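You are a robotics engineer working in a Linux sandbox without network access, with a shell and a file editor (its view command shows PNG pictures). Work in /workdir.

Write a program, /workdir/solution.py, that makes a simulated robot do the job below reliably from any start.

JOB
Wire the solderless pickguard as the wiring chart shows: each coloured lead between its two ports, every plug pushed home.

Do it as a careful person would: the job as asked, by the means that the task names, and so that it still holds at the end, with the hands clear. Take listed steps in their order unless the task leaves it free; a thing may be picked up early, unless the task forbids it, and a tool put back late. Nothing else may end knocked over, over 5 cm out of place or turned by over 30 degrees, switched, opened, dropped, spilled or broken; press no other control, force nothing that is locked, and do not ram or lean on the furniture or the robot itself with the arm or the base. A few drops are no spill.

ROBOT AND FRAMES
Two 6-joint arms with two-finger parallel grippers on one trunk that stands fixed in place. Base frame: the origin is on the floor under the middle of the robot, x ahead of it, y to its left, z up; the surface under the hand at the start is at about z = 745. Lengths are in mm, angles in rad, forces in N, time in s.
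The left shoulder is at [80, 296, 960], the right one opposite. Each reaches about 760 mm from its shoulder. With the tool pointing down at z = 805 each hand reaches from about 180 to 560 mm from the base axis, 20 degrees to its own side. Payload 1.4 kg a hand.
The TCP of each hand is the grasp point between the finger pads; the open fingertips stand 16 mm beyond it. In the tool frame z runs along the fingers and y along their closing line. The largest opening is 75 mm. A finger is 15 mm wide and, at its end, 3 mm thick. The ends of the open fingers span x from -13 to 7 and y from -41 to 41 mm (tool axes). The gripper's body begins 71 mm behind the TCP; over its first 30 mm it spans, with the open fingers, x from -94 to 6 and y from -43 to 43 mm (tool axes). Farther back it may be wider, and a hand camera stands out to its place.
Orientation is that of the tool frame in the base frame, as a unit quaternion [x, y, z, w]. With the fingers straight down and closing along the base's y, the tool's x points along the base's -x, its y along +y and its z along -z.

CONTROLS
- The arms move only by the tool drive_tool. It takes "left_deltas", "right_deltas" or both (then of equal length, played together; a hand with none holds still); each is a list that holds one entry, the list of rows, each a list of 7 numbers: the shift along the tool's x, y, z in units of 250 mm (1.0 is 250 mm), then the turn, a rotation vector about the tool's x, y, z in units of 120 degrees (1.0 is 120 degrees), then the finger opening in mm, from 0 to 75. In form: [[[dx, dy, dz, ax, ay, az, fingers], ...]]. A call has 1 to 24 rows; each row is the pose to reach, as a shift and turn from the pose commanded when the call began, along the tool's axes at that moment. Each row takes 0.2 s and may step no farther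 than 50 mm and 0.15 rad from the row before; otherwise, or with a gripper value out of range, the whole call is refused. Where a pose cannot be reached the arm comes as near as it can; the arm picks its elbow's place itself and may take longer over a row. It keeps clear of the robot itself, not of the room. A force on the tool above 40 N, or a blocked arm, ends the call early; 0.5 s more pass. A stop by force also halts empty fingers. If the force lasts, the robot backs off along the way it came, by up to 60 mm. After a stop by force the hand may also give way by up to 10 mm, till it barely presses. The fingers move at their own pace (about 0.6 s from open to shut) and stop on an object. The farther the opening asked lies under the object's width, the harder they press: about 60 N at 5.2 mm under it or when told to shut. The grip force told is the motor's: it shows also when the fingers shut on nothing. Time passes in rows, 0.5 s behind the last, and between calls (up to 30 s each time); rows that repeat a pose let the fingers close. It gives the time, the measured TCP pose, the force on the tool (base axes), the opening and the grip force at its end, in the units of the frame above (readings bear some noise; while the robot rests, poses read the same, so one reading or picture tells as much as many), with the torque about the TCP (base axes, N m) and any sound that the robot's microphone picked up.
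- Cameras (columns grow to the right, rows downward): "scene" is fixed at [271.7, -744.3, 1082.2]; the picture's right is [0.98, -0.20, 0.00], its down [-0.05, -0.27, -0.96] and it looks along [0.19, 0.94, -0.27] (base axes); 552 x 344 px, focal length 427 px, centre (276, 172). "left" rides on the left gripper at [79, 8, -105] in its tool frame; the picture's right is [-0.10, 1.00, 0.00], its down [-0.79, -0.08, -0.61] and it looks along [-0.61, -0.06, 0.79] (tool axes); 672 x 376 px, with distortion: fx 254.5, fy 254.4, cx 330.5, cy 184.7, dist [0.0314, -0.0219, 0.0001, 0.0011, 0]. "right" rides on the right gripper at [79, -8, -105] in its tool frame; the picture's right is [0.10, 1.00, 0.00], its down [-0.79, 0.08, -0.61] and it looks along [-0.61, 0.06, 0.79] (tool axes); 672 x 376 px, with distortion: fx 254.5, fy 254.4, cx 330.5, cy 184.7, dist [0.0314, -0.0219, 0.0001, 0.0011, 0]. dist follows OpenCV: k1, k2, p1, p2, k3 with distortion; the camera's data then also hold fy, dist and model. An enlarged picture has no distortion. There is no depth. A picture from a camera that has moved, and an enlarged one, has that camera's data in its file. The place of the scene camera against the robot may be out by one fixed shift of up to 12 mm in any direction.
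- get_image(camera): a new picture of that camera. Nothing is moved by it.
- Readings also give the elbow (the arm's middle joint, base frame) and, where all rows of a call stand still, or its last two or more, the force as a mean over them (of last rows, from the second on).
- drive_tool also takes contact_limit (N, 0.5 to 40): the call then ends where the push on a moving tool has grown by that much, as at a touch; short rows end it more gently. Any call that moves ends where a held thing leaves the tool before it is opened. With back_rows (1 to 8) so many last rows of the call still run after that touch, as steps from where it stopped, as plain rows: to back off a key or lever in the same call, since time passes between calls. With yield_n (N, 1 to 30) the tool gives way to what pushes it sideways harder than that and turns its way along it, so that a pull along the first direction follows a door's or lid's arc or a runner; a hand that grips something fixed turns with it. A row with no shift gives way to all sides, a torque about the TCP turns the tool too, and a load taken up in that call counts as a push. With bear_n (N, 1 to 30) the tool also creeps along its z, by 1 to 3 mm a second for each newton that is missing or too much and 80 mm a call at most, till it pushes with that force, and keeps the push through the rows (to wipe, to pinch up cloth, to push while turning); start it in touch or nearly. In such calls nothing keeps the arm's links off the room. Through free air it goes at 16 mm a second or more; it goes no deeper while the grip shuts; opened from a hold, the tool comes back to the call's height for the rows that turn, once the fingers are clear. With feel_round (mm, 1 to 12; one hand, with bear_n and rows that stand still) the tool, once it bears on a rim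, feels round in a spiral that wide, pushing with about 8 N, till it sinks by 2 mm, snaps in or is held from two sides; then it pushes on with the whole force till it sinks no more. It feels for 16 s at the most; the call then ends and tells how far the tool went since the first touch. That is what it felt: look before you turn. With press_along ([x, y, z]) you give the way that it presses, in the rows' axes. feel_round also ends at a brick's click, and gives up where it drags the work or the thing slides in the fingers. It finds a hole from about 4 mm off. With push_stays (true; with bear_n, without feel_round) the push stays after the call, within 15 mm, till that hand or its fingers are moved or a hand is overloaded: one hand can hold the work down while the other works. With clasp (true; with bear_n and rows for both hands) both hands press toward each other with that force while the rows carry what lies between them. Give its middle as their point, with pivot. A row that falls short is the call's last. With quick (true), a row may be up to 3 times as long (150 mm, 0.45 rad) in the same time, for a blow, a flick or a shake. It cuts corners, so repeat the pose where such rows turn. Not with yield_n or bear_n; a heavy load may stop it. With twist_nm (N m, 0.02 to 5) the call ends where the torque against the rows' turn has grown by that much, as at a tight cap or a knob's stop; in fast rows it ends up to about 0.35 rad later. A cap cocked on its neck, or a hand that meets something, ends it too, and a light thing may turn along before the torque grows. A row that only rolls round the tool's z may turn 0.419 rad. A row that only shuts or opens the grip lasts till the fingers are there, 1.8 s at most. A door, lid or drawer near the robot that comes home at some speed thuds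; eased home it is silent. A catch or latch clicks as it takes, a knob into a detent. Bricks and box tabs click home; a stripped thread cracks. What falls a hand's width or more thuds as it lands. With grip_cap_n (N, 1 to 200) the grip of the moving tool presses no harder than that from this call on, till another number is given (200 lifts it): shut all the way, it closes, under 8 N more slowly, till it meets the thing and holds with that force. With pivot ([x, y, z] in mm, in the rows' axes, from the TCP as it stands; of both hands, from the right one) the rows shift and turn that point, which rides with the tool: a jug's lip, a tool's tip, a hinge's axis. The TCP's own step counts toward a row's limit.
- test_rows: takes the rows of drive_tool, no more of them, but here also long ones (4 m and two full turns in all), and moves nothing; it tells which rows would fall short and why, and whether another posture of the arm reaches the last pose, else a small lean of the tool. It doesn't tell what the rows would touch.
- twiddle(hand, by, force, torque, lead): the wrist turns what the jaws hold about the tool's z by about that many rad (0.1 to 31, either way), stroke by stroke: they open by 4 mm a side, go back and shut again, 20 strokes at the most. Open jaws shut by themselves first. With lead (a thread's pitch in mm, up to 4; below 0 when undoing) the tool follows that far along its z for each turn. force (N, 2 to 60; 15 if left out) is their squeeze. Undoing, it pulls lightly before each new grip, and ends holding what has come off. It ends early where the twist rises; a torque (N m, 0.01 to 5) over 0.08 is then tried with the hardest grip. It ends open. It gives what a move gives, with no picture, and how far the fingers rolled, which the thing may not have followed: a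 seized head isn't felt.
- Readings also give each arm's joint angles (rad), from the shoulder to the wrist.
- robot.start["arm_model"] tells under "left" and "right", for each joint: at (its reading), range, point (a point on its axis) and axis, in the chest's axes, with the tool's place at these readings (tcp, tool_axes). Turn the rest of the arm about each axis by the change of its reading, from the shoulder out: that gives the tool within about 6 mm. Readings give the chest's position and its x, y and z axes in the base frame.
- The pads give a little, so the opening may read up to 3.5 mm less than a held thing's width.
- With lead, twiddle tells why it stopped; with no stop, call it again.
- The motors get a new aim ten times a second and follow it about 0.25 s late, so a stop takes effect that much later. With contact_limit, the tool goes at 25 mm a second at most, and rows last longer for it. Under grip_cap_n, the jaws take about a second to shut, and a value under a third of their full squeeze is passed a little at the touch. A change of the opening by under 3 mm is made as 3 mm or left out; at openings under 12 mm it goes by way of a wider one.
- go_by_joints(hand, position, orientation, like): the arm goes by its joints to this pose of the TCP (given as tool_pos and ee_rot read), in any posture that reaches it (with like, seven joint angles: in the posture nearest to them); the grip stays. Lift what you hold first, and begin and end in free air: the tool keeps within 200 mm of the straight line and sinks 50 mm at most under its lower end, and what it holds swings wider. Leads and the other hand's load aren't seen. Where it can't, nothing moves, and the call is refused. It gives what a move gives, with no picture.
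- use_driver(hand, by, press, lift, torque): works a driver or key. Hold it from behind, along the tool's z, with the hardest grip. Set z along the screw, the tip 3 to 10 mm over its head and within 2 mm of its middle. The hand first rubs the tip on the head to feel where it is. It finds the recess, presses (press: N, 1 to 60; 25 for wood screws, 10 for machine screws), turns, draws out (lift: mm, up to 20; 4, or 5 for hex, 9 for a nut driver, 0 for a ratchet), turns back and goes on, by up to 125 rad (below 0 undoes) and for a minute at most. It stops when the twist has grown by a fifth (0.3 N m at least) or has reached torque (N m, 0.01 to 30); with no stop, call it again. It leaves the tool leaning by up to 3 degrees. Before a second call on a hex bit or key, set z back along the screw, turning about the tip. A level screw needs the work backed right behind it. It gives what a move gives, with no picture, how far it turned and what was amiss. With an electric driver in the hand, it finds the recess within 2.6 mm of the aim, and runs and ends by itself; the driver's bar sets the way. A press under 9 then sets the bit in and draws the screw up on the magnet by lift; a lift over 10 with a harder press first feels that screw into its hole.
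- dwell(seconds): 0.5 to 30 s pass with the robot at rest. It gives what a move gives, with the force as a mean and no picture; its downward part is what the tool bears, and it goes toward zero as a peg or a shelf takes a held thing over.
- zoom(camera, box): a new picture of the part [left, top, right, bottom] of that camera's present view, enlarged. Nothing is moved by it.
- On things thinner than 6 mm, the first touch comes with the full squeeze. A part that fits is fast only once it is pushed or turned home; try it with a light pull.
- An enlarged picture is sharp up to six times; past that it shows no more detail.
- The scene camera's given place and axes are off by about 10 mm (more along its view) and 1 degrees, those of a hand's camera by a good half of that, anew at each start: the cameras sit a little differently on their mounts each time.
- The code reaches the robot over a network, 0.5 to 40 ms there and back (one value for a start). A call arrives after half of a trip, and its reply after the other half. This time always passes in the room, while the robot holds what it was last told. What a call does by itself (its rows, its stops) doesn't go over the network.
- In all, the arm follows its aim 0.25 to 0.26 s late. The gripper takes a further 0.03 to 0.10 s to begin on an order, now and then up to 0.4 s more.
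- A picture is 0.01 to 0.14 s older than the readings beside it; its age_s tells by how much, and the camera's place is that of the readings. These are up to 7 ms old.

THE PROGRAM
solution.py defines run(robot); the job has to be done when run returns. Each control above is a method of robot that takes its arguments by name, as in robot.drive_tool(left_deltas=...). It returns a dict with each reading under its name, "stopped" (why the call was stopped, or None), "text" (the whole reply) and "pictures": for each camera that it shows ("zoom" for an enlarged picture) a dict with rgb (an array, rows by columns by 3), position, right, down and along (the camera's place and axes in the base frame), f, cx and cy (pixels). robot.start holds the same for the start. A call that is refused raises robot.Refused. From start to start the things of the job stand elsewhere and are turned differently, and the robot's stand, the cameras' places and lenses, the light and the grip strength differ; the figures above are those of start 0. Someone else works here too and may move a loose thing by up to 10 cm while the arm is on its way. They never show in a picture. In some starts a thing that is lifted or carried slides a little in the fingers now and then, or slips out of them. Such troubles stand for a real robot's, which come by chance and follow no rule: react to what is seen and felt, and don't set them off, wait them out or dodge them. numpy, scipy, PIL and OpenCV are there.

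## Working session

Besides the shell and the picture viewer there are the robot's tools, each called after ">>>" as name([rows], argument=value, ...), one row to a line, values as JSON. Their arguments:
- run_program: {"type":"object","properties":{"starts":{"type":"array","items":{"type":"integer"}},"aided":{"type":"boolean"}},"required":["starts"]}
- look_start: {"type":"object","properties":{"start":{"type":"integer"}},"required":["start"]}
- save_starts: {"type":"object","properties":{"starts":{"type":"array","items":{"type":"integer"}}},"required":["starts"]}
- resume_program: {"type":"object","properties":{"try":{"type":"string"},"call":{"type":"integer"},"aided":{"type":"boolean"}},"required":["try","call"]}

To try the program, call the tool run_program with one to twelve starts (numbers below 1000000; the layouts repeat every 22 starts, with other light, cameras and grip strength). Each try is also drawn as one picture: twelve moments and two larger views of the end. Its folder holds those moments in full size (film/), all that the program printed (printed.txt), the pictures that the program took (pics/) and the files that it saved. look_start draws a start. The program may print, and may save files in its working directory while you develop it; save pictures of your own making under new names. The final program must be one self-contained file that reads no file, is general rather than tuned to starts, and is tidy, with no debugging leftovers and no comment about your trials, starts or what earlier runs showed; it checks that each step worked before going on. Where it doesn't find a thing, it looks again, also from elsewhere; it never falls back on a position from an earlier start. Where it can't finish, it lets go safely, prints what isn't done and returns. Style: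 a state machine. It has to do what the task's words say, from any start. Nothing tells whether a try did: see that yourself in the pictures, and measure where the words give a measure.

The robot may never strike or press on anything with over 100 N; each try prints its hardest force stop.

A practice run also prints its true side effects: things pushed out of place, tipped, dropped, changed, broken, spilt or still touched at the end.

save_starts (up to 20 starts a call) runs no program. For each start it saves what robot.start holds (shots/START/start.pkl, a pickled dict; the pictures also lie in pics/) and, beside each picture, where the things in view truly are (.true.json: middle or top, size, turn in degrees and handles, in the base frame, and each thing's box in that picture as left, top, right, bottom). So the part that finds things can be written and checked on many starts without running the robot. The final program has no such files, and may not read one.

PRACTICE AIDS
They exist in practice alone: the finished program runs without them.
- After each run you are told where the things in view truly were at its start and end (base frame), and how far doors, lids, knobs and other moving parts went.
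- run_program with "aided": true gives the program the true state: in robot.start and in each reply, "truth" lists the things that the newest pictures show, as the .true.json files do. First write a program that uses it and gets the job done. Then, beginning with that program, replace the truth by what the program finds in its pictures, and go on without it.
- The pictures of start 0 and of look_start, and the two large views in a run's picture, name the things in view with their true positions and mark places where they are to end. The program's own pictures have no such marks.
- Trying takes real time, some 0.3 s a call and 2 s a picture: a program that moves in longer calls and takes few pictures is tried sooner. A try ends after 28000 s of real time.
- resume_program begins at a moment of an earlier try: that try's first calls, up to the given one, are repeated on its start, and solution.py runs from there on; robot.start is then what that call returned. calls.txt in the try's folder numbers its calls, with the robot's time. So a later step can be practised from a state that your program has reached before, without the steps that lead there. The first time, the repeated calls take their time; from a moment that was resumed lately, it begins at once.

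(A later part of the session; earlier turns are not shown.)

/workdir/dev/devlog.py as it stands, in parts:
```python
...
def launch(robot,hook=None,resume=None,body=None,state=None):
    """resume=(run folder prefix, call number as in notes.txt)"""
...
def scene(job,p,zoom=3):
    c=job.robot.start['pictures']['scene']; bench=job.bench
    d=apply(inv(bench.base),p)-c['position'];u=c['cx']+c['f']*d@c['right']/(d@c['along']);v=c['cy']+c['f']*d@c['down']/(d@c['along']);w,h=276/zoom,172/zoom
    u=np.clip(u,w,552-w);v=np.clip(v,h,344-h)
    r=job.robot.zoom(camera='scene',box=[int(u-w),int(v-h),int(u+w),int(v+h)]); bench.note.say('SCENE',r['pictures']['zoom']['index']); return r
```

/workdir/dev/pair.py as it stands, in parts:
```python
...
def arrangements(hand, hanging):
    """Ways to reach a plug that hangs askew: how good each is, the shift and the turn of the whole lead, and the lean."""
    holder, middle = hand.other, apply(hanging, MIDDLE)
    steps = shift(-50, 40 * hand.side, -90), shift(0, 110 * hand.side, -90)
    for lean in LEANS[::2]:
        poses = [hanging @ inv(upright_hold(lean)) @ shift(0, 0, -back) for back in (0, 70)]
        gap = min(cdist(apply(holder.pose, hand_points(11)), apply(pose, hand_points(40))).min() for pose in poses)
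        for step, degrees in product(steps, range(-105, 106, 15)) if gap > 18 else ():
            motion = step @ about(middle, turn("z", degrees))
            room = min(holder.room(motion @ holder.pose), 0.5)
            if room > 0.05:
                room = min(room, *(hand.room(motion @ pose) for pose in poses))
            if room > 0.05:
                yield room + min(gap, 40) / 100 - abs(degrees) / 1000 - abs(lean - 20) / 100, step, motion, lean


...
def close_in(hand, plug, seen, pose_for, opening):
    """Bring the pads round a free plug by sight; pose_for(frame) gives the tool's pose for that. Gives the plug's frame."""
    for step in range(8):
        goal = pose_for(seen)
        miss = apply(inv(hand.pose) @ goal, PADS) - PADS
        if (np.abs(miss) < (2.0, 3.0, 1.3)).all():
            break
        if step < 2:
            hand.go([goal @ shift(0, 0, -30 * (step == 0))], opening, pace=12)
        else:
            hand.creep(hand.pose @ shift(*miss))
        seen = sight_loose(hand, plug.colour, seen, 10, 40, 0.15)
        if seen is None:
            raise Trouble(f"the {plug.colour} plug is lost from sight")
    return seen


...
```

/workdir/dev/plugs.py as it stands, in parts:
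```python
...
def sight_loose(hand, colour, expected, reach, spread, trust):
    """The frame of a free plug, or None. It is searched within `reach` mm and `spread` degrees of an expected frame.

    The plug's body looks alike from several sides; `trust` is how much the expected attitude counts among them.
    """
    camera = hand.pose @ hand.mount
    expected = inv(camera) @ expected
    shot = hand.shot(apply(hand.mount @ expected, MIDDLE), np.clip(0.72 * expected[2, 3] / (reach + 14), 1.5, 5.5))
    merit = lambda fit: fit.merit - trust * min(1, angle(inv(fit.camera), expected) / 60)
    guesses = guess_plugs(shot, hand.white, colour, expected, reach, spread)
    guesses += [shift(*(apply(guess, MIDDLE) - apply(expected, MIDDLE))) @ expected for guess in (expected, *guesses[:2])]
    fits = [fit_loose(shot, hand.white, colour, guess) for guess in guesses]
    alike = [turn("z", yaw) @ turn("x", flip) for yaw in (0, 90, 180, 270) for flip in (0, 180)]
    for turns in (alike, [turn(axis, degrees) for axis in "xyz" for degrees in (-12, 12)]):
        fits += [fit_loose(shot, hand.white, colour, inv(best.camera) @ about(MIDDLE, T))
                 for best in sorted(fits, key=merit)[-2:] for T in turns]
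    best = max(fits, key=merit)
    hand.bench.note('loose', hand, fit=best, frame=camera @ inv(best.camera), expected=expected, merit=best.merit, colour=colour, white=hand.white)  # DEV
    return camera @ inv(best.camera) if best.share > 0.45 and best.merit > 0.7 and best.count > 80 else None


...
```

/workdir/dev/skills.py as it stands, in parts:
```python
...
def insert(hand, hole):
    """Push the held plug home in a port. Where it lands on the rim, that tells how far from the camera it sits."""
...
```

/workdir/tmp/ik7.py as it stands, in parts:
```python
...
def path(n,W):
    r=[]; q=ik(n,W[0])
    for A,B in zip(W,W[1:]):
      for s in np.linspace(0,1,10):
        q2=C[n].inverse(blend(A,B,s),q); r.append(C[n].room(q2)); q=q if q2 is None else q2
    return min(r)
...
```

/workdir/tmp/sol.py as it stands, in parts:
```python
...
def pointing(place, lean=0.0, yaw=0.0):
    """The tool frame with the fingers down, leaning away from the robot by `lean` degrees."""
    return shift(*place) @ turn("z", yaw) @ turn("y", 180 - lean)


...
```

```bash
cd /workdir; cat dev/plan.py dev/machine.py dev/devlog.py
```

```text
from pair import *

# ---------------------------------------------------------------------------
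# Planning. Where a hand cannot reach a port, it puts its plug into a free one
# for the time being, and the plugs are then moved on one at a time.
# ---------------------------------------------------------------------------

CATCH_LEAN = 24


def least_lean(hand, place):
    """The least lean with which a hand works at a place; None if it is out of reach."""
    for lean in LEANS:
        if all(hand.room(shift(5, 0, 0) @ grasp_pose(place, lean, height)) > 0.1 for height in (30, 0)):
            return lean
    return None


def spans(a, b):
    """Whether a cord is long enough for plugs in these two ports."""
    return np.linalg.norm(HOLES[a] - HOLES[b]) < CORD - 30


def middle_of(colour):
    return sum(HOLES[port] for port in CHART[colour]) / 2


def outward(colour):
    """The side of the board, along its y, on which the slack of a lead is laid."""
    return 1 if middle_of(colour)[1] > 0 else -1


class Planner:
    def __init__(self, bench):
        self.hands, self.to_base = bench.hands, inv(bench.base)
        self.lean = {(hand, port): least_lean(hand, HOLES[port]) for hand in self.hands for port in PORTS}

    @contextmanager
    def reaching(self, hand, port):
        """Where a hand falls short of a port, it has to lean more there, or to leave that port to the other."""
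        try:
            yield
        except OutOfReach:
            self.lean[hand, port] = next((lean for lean in LEANS if lean > (self.lean[hand, port] or 99) + 4), None)
            self.walks.cache_clear()
            raise

    def leftward(self, place):
        return apply(self.to_base, place)[1]

    def nearest_hand(self, place):
        """The lean and the hand that best reach a place."""
        options = [(least_lean(hand, place) or 99, hand) for hand in self.hands]
        lean, hand = min(options, key=lambda option: (option[0], -option[1].side * self.leftward(place)))
        if lean not in LEANS:
            raise Trouble("a plug is out of reach")
        return lean, hand

    def mover(self, a, b):
        """The lean and the hand that take a plug from one port to another; None if neither hand can."""
        options = [(max(self.lean[hand, a], self.lean[hand, b]), hand) for hand in self.hands
                   if self.lean[hand, a] and self.lean[hand, b]]
        side = self.leftward((HOLES[a] + HOLES[b]) / 2)
        return min(options, key=lambda option: (option[0], -option[1].side * side), default=None)

    @lru_cache(None)
    def walks(self, goal, taken):
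        """For each pair of ports that a lead's plugs may stand in: the cost of going on to the goal, and the next pair."""
        best, queue = {}, [(0.0, goal, goal), (0.0, goal[::-1], goal)]
        free = [port for port in PORTS if port not in taken]
        movers = {pair: self.mover(*pair) for pair in product(PORTS, PORTS)}
        while queue:
            cost, pair, after = heapq.heappop(queue)
            if pair in best:
                continue
            best[pair] = cost, after
            for k, port in product((0, 1), free):
                moved, fixed = pair[k], pair[1 - k]
                before = (fixed, port) if k else (port, fixed)
                if before not in best and port not in pair and spans(port, fixed) and movers[port, moved]:
                    crosses = (PORTS[port][1] > PORTS[fixed][1]) != (PORTS[moved][1] > PORTS[fixed][1])
                    heapq.heappush(queue, (cost + 1 + 0.6 * crosses + movers[port, moved][0] / 100, before, pair))
        return best

    def ports_for(self, hand):
        """The ports that a hand can serve, with the plug as it holds it or may catch it, and the lean for each."""
        limit = max(LEANS[0], lean_of(hand.hold) + 3.9) if hand.plug else CATCH_LEAN
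        return {port: self.lean[hand, port] for port in PORTS if (self.lean[hand, port] or 99) <= limit}

    def first_ports(self, colour, taken, left, right):
        """The best two ports to put a lead's plugs into first, among those given for each hand."""
        options = [(cost + 0.6 * (PORTS[a][1] < PORTS[b][1]) + (left[a] + right[b]) / 100, (a, b))
                   for (a, b), (cost, _) in self.walks(CHART[colour], taken).items()
                   if a in left and b in right and taken.isdisjoint((a, b))]
        if not options:
            raise Trouble(f"the ports of the {colour} lead are out of reach")
        return min(options)[1]

    def order(self):
        """Each side of the board from the outside in, so that no slack lies on a free port; the farther side first."""
        last, *others = sorted(CHART, key=lambda colour: abs(middle_of(colour)[1]))
        farther = 1 if self.leftward(np.zeros(3)) > 0 else -1
        return [*sorted(others[::-1], key=lambda colour: outward(colour) != farther), last]


def doubtful(planner, plugs, side):
    """Those plugs on one side of the board that do not show well down in their ports, seen from above."""
    place = np.array([-75, 40 if side > 0 else -90, 170])
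    hand = planner.nearest_hand(place * (1, 1, 0.3))[1]
    travel(hand, pointing(place, 15), 75)
    hand.fix()
    for plug in plugs:
        if (HOLES[plug.hole][1] + 30) * side > 0:
            fit = hand.look_closely(apply(inv(hand.pose), HOLES[plug.hole] + 9 * UP), hand.pose @ hand.mount)
            standing = sight_standing(hand, plug, fit.camera)
            if standing is None or standing[2, 3] > PORT_TOP + 0.7:
                yield plug
from plan import *

# ---------------------------------------------------------------------------
# The state machine
# ---------------------------------------------------------------------------

State = Enum("State", "CALIBRATE LOCATE SURVEY CHOOSE TAKE FETCH LIFT CATCH LOWER SEAT WALK PRESS CHECK RECOVER FINISH DONE")
MAX_SETBACKS, MAX_PRESSES = 8, 2
BOARD_LOOKOUTS = ((320, 125, 975), (390, 105, 1000), (260, 105, 1000), (330, 230, 1000))
RACK_LOOKOUTS = ((-45, 190, 220), (-90, 150, 220), (-20, 230, 220))
PLUG_LOOKOUTS = ((-60, 280, 190), (-110, 150, 220), (0, 200, 190), (-60, 60, 190))


class Job:
    """Each state is the method of its name, and returns the next state."""

    def __init__(self, robot):
        self.robot, self.bench = robot, Bench()
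        self.hands = self.bench.hands = [Hand(robot, name, self.bench) for name in ("left", "right")]
        self.planner, self.setbacks = None, Counter()
        self.colour, self.targets, self.first, self.pivot = None, {}, None, None

    def run(self):
        state = State.CALIBRATE
        while state is not State.DONE:
            self.bench.note('state', job=self, state=state)  # DEV
            try:
                state = getattr(self, state.name.lower())()
            except (Trouble, self.robot.Refused) as trouble:
                print(f"{state.name}: {trouble}")
                self.bench.note('trouble', job=self, trouble=trouble)  # DEV
                self.setbacks[self.colour] += 1
                state = State.RECOVER if self.setbacks[self.colour] < MAX_SETBACKS + 3 else State.FINISH

    @property
    def lead(self):
        return [plug for plug in self.bench.plugs if plug.colour == self.colour]

    @property
    def holders(self):
        return [hand for hand in self.hands if hand.plug]

    def wired(self, colour):
        return {plug.hole for plug in self.bench.plugs if plug.colour == colour} == set(CHART[colour])

    def taken_ports(self):
        return frozenset(plug.hole for plug in self.bench.plugs if plug.colour != self.colour and plug.hole in PORTS)

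    def choose_ports(self):
        """Choose the port for each hand. A plug whose partner is on its way stays where it is."""
        staying = {plug.hole: 0 for plug in self.lead if plug.hole in PORTS and self.holders}
        options = [staying if staying and not hand.plug else self.planner.ports_for(hand) for hand in self.hands]
        self.targets = dict(zip(self.hands, self.planner.first_ports(self.colour, self.taken_ports(), *options)))

    def lean_for(self, hand):
        return self.planner.lean[hand, self.targets[hand]] or CATCH_LEAN

    def calibrate(self):
        """Find how each camera sits on its gripper."""
        waiting = self.hands
        for lean in (20, 45, 5):
            go_together({hand: [self.bench.base @ pointing((290, 330 * hand.side, 990), lean)] for hand in waiting}, pace=40)
            waiting = [hand for hand in waiting if not hand.calibrate()]
            if not waiting:
                break
        return State.LOCATE

    def locate(self):
        """Find the board."""
        for x, y, z in BOARD_LOOKOUTS:
            go_together({hand: [self.bench.base @ pointing((x, y * hand.side, z), 5)] for hand in self.hands}, pace=40)
            fits = {hand: find_board(hand.mask(hand.shot(), 3), self.bench) for hand in self.hands}
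            poses = {hand: fit.camera @ inv(hand.mount) for hand, fit in fits.items() if fit}
            boards = [hand.read @ inv(pose) for hand, pose in poses.items()]
            if boards:
                board = blend(boards[0], boards[-1], 0.5)
                self.bench.base = inv(shift(*board[:3, 3]) @ turn("z", np.arctan2(board[1, 0], board[0, 0]) / DEGREE))
                for hand, pose in poses.items():
                    self.bench.note('board', hand, fit=fits[hand])  # DEV
                    hand.learn(pose)
                return State.SURVEY
        raise Trouble("the pickguard is not seen")

    def survey(self):
        """Find which lead belongs to which row of the racks."""
        for x, y, z in RACK_LOOKOUTS:
            go_together({hand: [pointing((x, y * hand.side, z), 5)] for hand in self.hands}, pace=40)
            for hand in self.hands:
                hand.fix()
                hand.white = white_of(hand)
            colours = read_racks(self.hands)
            if colours:
                self.bench.plugs = [Plug(colour, 1 if x < 0 else -1, f"rack {x:+d} {y:+d}")
                                    for colour, y in zip(colours, RACK_ROWS) for x in RACK_ENDS]
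                self.planner = Planner(self.bench)
                return State.CHOOSE
        raise Trouble("the leads are not seen")

    def choose(self):
        """Choose the next lead, and what it needs."""
        todo = [colour for colour in self.planner.order() if self.setbacks[colour] < MAX_SETBACKS]
        proud = {plug.colour for plug in self.bench.plugs if plug.proud and plug.presses < MAX_PRESSES}
        self.colour = next((colour for colour in todo if not self.wired(colour) or colour in proud), None)
        if self.colour is None:
            return State.CHECK
        if all(plug.hole in PORTS for plug in self.lead):
            return State.PRESS if self.wired(self.colour) else State.WALK
        self.choose_ports()
        return State.TAKE

    def take(self):
        """Draw one plug of the lead out of its hole."""
        plug = min(self.lead, key=lambda plug: (plug.hole is None, plug.facing < 0))
        if plug.hole is None:
            return State.FETCH
        place = HOLES[plug.hole]
        self.pivot = place * (-0.9, 1, 1) + BOOT[2] * UP if plug.hole in RACK_HOLES else None
        lean, hand = self.planner.nearest_hand(place)
        if not grasp(hand, plug, max(lean, self.lean_for(hand))):
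            return State.TAKE
        draw(hand)
        return State.LIFT

    def fetch(self):
        """Search for a lead with both plugs loose, first on the side of its rack, and pick one plug up."""
        skip = self.setbacks[self.colour] % len(PLUG_LOOKOUTS)
        for x, y, z in PLUG_LOOKOUTS[skip:] + PLUG_LOOKOUTS[:skip]:
            for hand in self.hands[::1 if self.lead[0].row > 0 else -1]:
                lookout = pointing((x, y * hand.side, z), 12)
                if hand.room(lookout) < 0.05:
                    continue
                travel(hand, lookout, 75)
                found = loose_plugs(hand, self.colour)
                grasps = [(*option, lying) for lying in found for option in top_grasps(self.hands, lying)]
                if grasps:
                    _, hand, pose, lying = min(grasps, key=lambda option: option[0])
                    self.pivot = next((apply(other, BOOT) for other in found if other is not lying), None)
                    pick_up(hand, self.lead[0], lying, pose)
                    return State.LIFT
        raise Trouble(f"no plug of the {self.colour} lead is seen where it can be gripped")

    def lift(self):
        """Lift the held plug till the other one hangs from it."""
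        holder, pivot, self.pivot = self.holders[0], self.pivot, None
        self.bench.partner(holder.plug).hole = None
        lift_clear(holder, pivot)
        return State.CATCH

    def catch(self):
        """Grip the hanging plug with the free hand. A plug in a makeshift hold is then let hang in its turn."""
        holder = self.holders[0]
        catcher = holder.other
        present(holder, self.setbacks[self.colour])
        catch(catcher, self.bench.partner(holder.plug), self.lean_for(catcher))
        part_hands(holder, catcher)
        if holder.square:
            return State.LOWER
        holder.go_base([pointing((450, 135 * holder.side, 1110), 50, -15 * holder.side)])
        withdraw(holder)
        return State.CATCH

    def lower(self):
        """Bring both plugs down. The slack will lie on the side of the hand that goes second."""
        self.choose_ports()
        final = set(self.targets.values()) == set(CHART[self.colour])
        self.first = next(hand for hand in self.hands if (hand.side == outward(self.colour)) != final)
        bring_down(self.first, self.targets[self.first])
        return State.SEAT

    def seat(self):
        """Push one held plug home."""
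        hand = self.first if self.first.plug else self.first.other
        port, detour = self.targets[hand], None
        if not hand.other.plug:
            rest(hand.other)
            hand.fix()
            fixed = self.bench.partner(hand.plug).hole
            if hand is self.first and {fixed, port} == set(CHART[self.colour]):
                detour = HOLES[fixed] + (0, (APART - 4) * outward(self.colour), 50)
        with self.planner.reaching(hand, port):
            carry(hand, port, detour)
            insert(hand, port)
        leave(hand)
        return State.SEAT if self.holders else State.CHOOSE

    def walk(self):
        """Draw out a plug that stands in a port for the time being, to move it on."""
        ports = tuple(plug.hole for plug in self.lead)
        walks = self.planner.walks(CHART[self.colour], self.taken_ports())
        if ports not in walks or not self.taken_ports().isdisjoint(CHART[self.colour]):
            raise Trouble(f"the ports of the {self.colour} lead are taken or out of reach")
        plug, goal = next((plug, goal) for plug, goal in zip(self.lead, walks[ports][1]) if plug.hole != goal)
        lean, self.first = self.planner.mover(plug.hole, goal)
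        self.targets[self.first] = goal
        with self.planner.reaching(self.first, plug.hole):
            if not grasp(self.first, plug, lean):
                return State.CHOOSE
        draw(self.first)
        return State.SEAT

    def press(self):
        """Push home a plug that stands proud of its port."""
        plug = next(plug for plug in self.lead if plug.proud and plug.presses < MAX_PRESSES)
        plug.presses, plug.proud = plug.presses + 1, False
        lean, hand = self.planner.nearest_hand(HOLES[plug.hole])
        if grasp(hand, plug, lean):
            press(hand, hand.force[2], NOSE)
            leave(hand)
        return State.CHOOSE

    def check(self):
        """Look whether every plug is well down in its port, from close by where that is in doubt."""
        seated = [plug for plug in self.bench.plugs if plug.hole in PORTS and self.wired(plug.colour)]
        for plug in [plug for side in (1, -1) for plug in doubtful(self.planner, seated, side)]:
            lean, hand = self.planner.nearest_hand(HOLES[plug.hole])
            standing = inspect(hand, plug, lean)
            plug.proud = standing is not None and standing[2, 3] > PORT_TOP + 0.5
        amiss = [plug for plug in seated if plug.hole is None or plug.proud and plug.presses < MAX_PRESSES]
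        self.setbacks.update(plug.colour for plug in amiss)
        return State.CHOOSE if any(self.setbacks[plug.colour] < MAX_SETBACKS for plug in amiss) else State.FINISH

    def recover(self):
        """Find out what the hands still hold, and go on from there."""
        if self.setbacks[None] >= MAX_SETBACKS:
            return State.FINISH
        if self.planner is None:
            return State.LOCATE
        for hand in self.hands:
            hand.grip(hand.opening)
            if hand.width < 7 or hand.plug and hand.plug.hole:
                let_go(hand)
        for hand in self.holders:
            partner = self.bench.partner(hand.plug)
            if not hand.square and (hand.other.plug or partner.hole in PORTS):
                let_go(hand)
        for hand in self.hands:
            if not hand.plug:
                withdraw(hand)
        if self.setbacks[self.colour] >= MAX_SETBACKS:
            self.put_away()
        if len(self.holders) != 1:
            return State.LOWER if self.holders else State.CHOOSE
        self.first = self.holders[0]
        if self.bench.partner(self.first.plug).hole not in PORTS:
            return State.LIFT
        self.first.rise(np.clip(PORT_TOP + 45 - self.first.pose[2, 3], 0, 25), pace=8)
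        self.choose_ports()
        return State.SEAT

    def put_away(self):
        """Give up the lead in hand."""
        for hand in self.holders:
            if hand.other.plug:
                withdraw(hand)
            else:
                lay_down(hand)

    def finish(self):
        """Clear the hands, and tell what is not done."""
        for step in (self.put_away, *(partial(withdraw, hand) for hand in self.hands)):
            try:
                step()
            except (Trouble, self.robot.Refused) as trouble:
                print(f"FINISH: {trouble}")
        undone = [f"the {colour} lead is not wired" for colour in CHART if not self.wired(colour)]
        undone += [f"the {plug.colour} plug in {plug.hole} may not be home" for plug in self.bench.plugs if plug.proud]
        print("Not done: " + "; ".join(undone) + "." if undone else "All leads are wired and pushed home.")
        return State.DONE


def run(robot):
    Job(robot).run()
"""development logging"""
import machine
from machine import *
import pickle,time,traceback
np.set_printoptions(precision=2,suppress=True,linewidth=220)
class Spy:
    def __init__(s,robot): s.r=robot; s.start=robot.start; s.Refused=robot.Refused; s.n=0; s.z=-1; s.last=robot.start
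    def __getattr__(s,k):
        f=getattr(s.r,k)
        def g(**kw):
            r=f(**kw); s.n+=1; s.lastany=r; s.last=r if 't' in r else s.last
            if k=='zoom': s.z+=1; r['pictures']['zoom']['index']=s.z
            return r
        return g
def snapshot(job):
    hs=[{k:(job.bench.plugs.index(v) if k=='plug' and v else v) for k,v in vars(h).items() if k not in('robot','bench','wide','close')} for h in job.hands]
    return dict(hands=hs,base=job.bench.base,plugs=[dict(vars(p)) for p in job.bench.plugs],pivot=job.pivot,colour=job.colour,targets={h.name:t for h,t in job.targets.items()},first=job.first and job.first.name,setbacks=job.setbacks.copy(),lean=job.planner and {(h.name,p):l for (h,p),l in job.planner.lean.items()})
def restore(job,s):
    b=job.bench; b.base=s['base']; b.plugs=[]
    for d in s['plugs']: p=Plug(d['colour'],d['facing'],'NECK'); vars(p).update(d); b.plugs.append(p)
    N={h.name:h for h in job.hands}
    for h,d in zip(job.hands,s['hands']):
        vars(h).update(d); h.plug=None if d['plug'] is None else b.plugs[d['plug']]
    job.pivot,job.colour,job.setbacks=s['pivot'],s['colour'],s['setbacks']; job.targets={N[k]:v for k,v in s['targets'].items()}; job.first=N.get(s['first'])
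    if s['lean']: job.planner=Planner(b); job.planner.lean={(N[h],p):l for (h,p),l in s['lean'].items()}
class Log:
    def __init__(s,spy,hook=None): s.spy=spy; s.ev=[]; s.f=open('notes.txt','w'); s.hook=hook; s.snaps={}; s.t0=time.time(); s.say('start',time.strftime('%H:%M:%S')); s.c0=time.process_time()
    def say(s,*a): print(f"{s.spy.n} t{s.spy.last['t']}",*a,file=s.f,flush=True)
    def __call__(s,kind,hand=None,**k):
        if kind in('state','trouble'):
            job=k['job']; s.snaps[s.spy.n]=pickle.dumps((snapshot(job),k['state'].name if kind=='state' else 'RECOVER'))
            if kind=='state': s.say('=====',k['state'].name,job.colour,list(job.targets.values()),'real %.0f cpu %.0f'%(time.time()-s.t0,time.process_time()-s.c0))
            else: s.say('!!!!! TROUBLE',k['trouble'])
            if s.hook: s.hook(kind,job,k.get('state'))
            return
        e=dict(kind=kind,n=s.spy.n); fit=k.pop('fit',None); plug=k.pop('plug',None)
        if hand is not None: e.update(hand=hand.name,mount=hand.mount,width=hand.width,read=hand.read,joints=hand.joints,pose=hand.pose,plugs=[(p.colour,p.facing,p.hole) for p in hand.bench.plugs])
        if fit is not None: e.update(camera=fit.camera,share=fit.share,count=fit.count,pics=[t.shot.picture.get('index') for t in getattr(fit,'traces',[])])
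        if plug is not None: e['plug']=(plug.colour,plug.facing,plug.hole)
        h=hand.name[0] if hand else ''
        if kind=='drive':
            ex=[l for l in k['reply']['text'].split('\n') if not l.startswith(('left_','right_','chest','t:','left joints','right joints','stops so far'))]
            if ex or k['reply']['stopped']: s.say(h,'drive',ex,k['reply']['stopped'],'F',hand.force,'w',hand.width)
            return
        e.update(k); s.ev.append(e)
        if kind=='fix':
            T=fit.camera@inv(hand.mount); P=k['prior']@inv(hand.mount)
            s.say(h,'  fix',T[:3,3],'jump',T[:3,3]-P[:3,3],'%.1f deg share %.2f'%(angle(T,P),fit.share),fit.count,e['pics'],'w',hand.width)
        elif 'frame' in k:
            F=k['frame']; s.say(h,'   ',kind,e.get('plug',''),F[:3,3],'up',np.degrees(F[:3,2][:2]),'yaw %.0f'%np.degrees(np.arctan2(F[1,0],F[0,0])),'share %.2f'%fit.share,fit.count,e['pics'],*(['merit %.2f'%k['merit'],'off %.0f deg'%angle(inv(fit.camera),k['expected']),(inv(fit.camera)-k['expected'])[:3,3]] if 'merit' in k else []))
        elif kind=='held': H=k['hold']; s.say(h,'    held',H[:3,3],'lean %.1f a %.1f t %.1f score %.2f'%(lean_of(H),k['a'],k['t'],k['sc']),k['pics'])
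        elif fit is not None: s.say(h,kind,fit.camera[:3,3],'share %.2f'%fit.share,fit.count,e['pics'])
        else: s.say(h,'    ',kind,*[f'{a}={np.round(b,2) if isinstance(b,(float,np.ndarray)) else b}' for a,b in k.items() if a!='camera'])
    def save(s): pickle.dump(s.ev,open('log.pkl','wb')); pickle.dump(s.snaps,open('snaps.pkl','wb'))
def launch(robot,hook=None,resume=None,body=None,state=None):
    """resume=(run folder prefix, call number as in notes.txt)"""
    import glob
    spy=Spy(robot); first=None
    if resume:
        snap,first=pickle.loads(pickle.load(open(glob.glob(f'/workdir/runs/{resume[0]}*')[0]+'/snaps.pkl','rb'))[resume[1]])
        spy.start=dict(pickle.load(open('/workdir/shots/0/start.pkl','rb'))); spy.n=resume[1]; spy.last=robot.start if 't' in robot.start else {'t':0}
    job=Job(spy); log=job.bench.note=Log(spy,hook)
    if resume: restore(job,snap); first=State[state or first]; job.calibrate=lambda: first
    try:
        if body: body(job)
        else: job.run()
    except StopIteration: pass
    finally: log.say('END real %.0f cpu %.0f'%(time.time()-log.t0,time.process_time()-log.c0)); log.save()
    return job
def overview(job,y=0,x=-60,z=150,hand=None):
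    hand=hand or job.hands[int(job.planner.leftward((x,y,0))<0)]
    travel(hand,pointing((x,y,z),20),75); s=hand.shot((20,0,90),2); job.bench.note('OVERVIEW',hand,pics=[s.picture['index']])
def scene(job,p,zoom=3):
    c=job.robot.start['pictures']['scene']; bench=job.bench
    d=apply(inv(bench.base),p)-c['position'];u=c['cx']+c['f']*d@c['right']/(d@c['along']);v=c['cy']+c['f']*d@c['down']/(d@c['along']);w,h=276/zoom,172/zoom
    u=np.clip(u,w,552-w);v=np.clip(v,h,344-h)
    r=job.robot.zoom(camera='scene',box=[int(u-w),int(v-h),int(u+w),int(v+h)]); bench.note.say('SCENE',r['pictures']['zoom']['index']); return r
```

```bash
cd /workdir; python - <<'E'
import re
p='dev/pair.py'; s=open(p).read()
s=s.replace("""        if (np.abs(miss) < (2.0, 3.0, 1.3)).all():
            break
        if step < 2:""","""        if (np.abs(miss) < ((2.0, 3.0, 1.3) if step < 4 else (3.5, 5.0, 4.0))).all():
            break
        if step < 2:""")
s=s.replace("abs(lean - 20) / 100, step","abs(lean - 26) / 100, step")
open(p,'w').write(s)
p='dev/machine.py'; s=open(p).read()
s=s.replace("PLUG_LOOKOUTS = ((-60, 280, 190), (-110, 150, 220), (0, 200, 190), (-60, 60, 190))","PLUG_LOOKOUTS = ((-90, 280, 190), (-140, 150, 220), (0, 220, 190), (-60, 60, 190))")
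s=s.replace("lookout = pointing((x, y * hand.side, z), 12)","lookout = pointing((x, y * hand.side, z), 5)")
open(p,'w').write(s)
p='dev/plugs.py'; s=open(p).read()
s=s.replace("colour=colour, white=hand.white)  # DEV","colour=colour, white=hand.white, args=(reach, spread, trust))  # DEV")
open(p,'w').write(s)
E
cat > solution.py <<'E'
import sys; sys.path.insert(0,'/workdir/dev')
from devlog import *
def hook(kind,job,state):
    if kind=='trouble':
        scene(job,(0,0,200),1.0)
        if sum(job.setbacks.values())>=6: raise StopIteration
def run(robot): launch(robot,hook)
E
grep -n "close_in\|step < " dev/pair.py; cat tmp/s.sh; ls runs | tail -5; df -h /workdir | tail -1; nproc
```

```text
89:def close_in(hand, plug, seen, pose_for, opening):
94:        if (np.abs(miss) < ((2.0, 3.0, 1.3) if step < 4 else (3.5, 5.0, 4.0))).all():
96:        if step < 2:
112:    seen = close_in(hand, plug, seen, lambda seen: seen @ inv(upright_hold(lean)), 36)
191:    shut_on(hand, plug, close_in(hand, plug, lying, pose_for, OPEN + 2), False)
# s.sh run_start from to : notes between call numbers
awk -v a=$2 -v b=$3 '$1>=a && $1<=b' /workdir/runs/$1/notes.txt | grep -v "drive \[.stops so far[^,]*,[^,]*\] None" | cut -c1-${4:-190}
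024_start7
026_start13
027_start13
027_start6
028_start20
/dev/vda        252G  3.7G   78G   5% /
2
```

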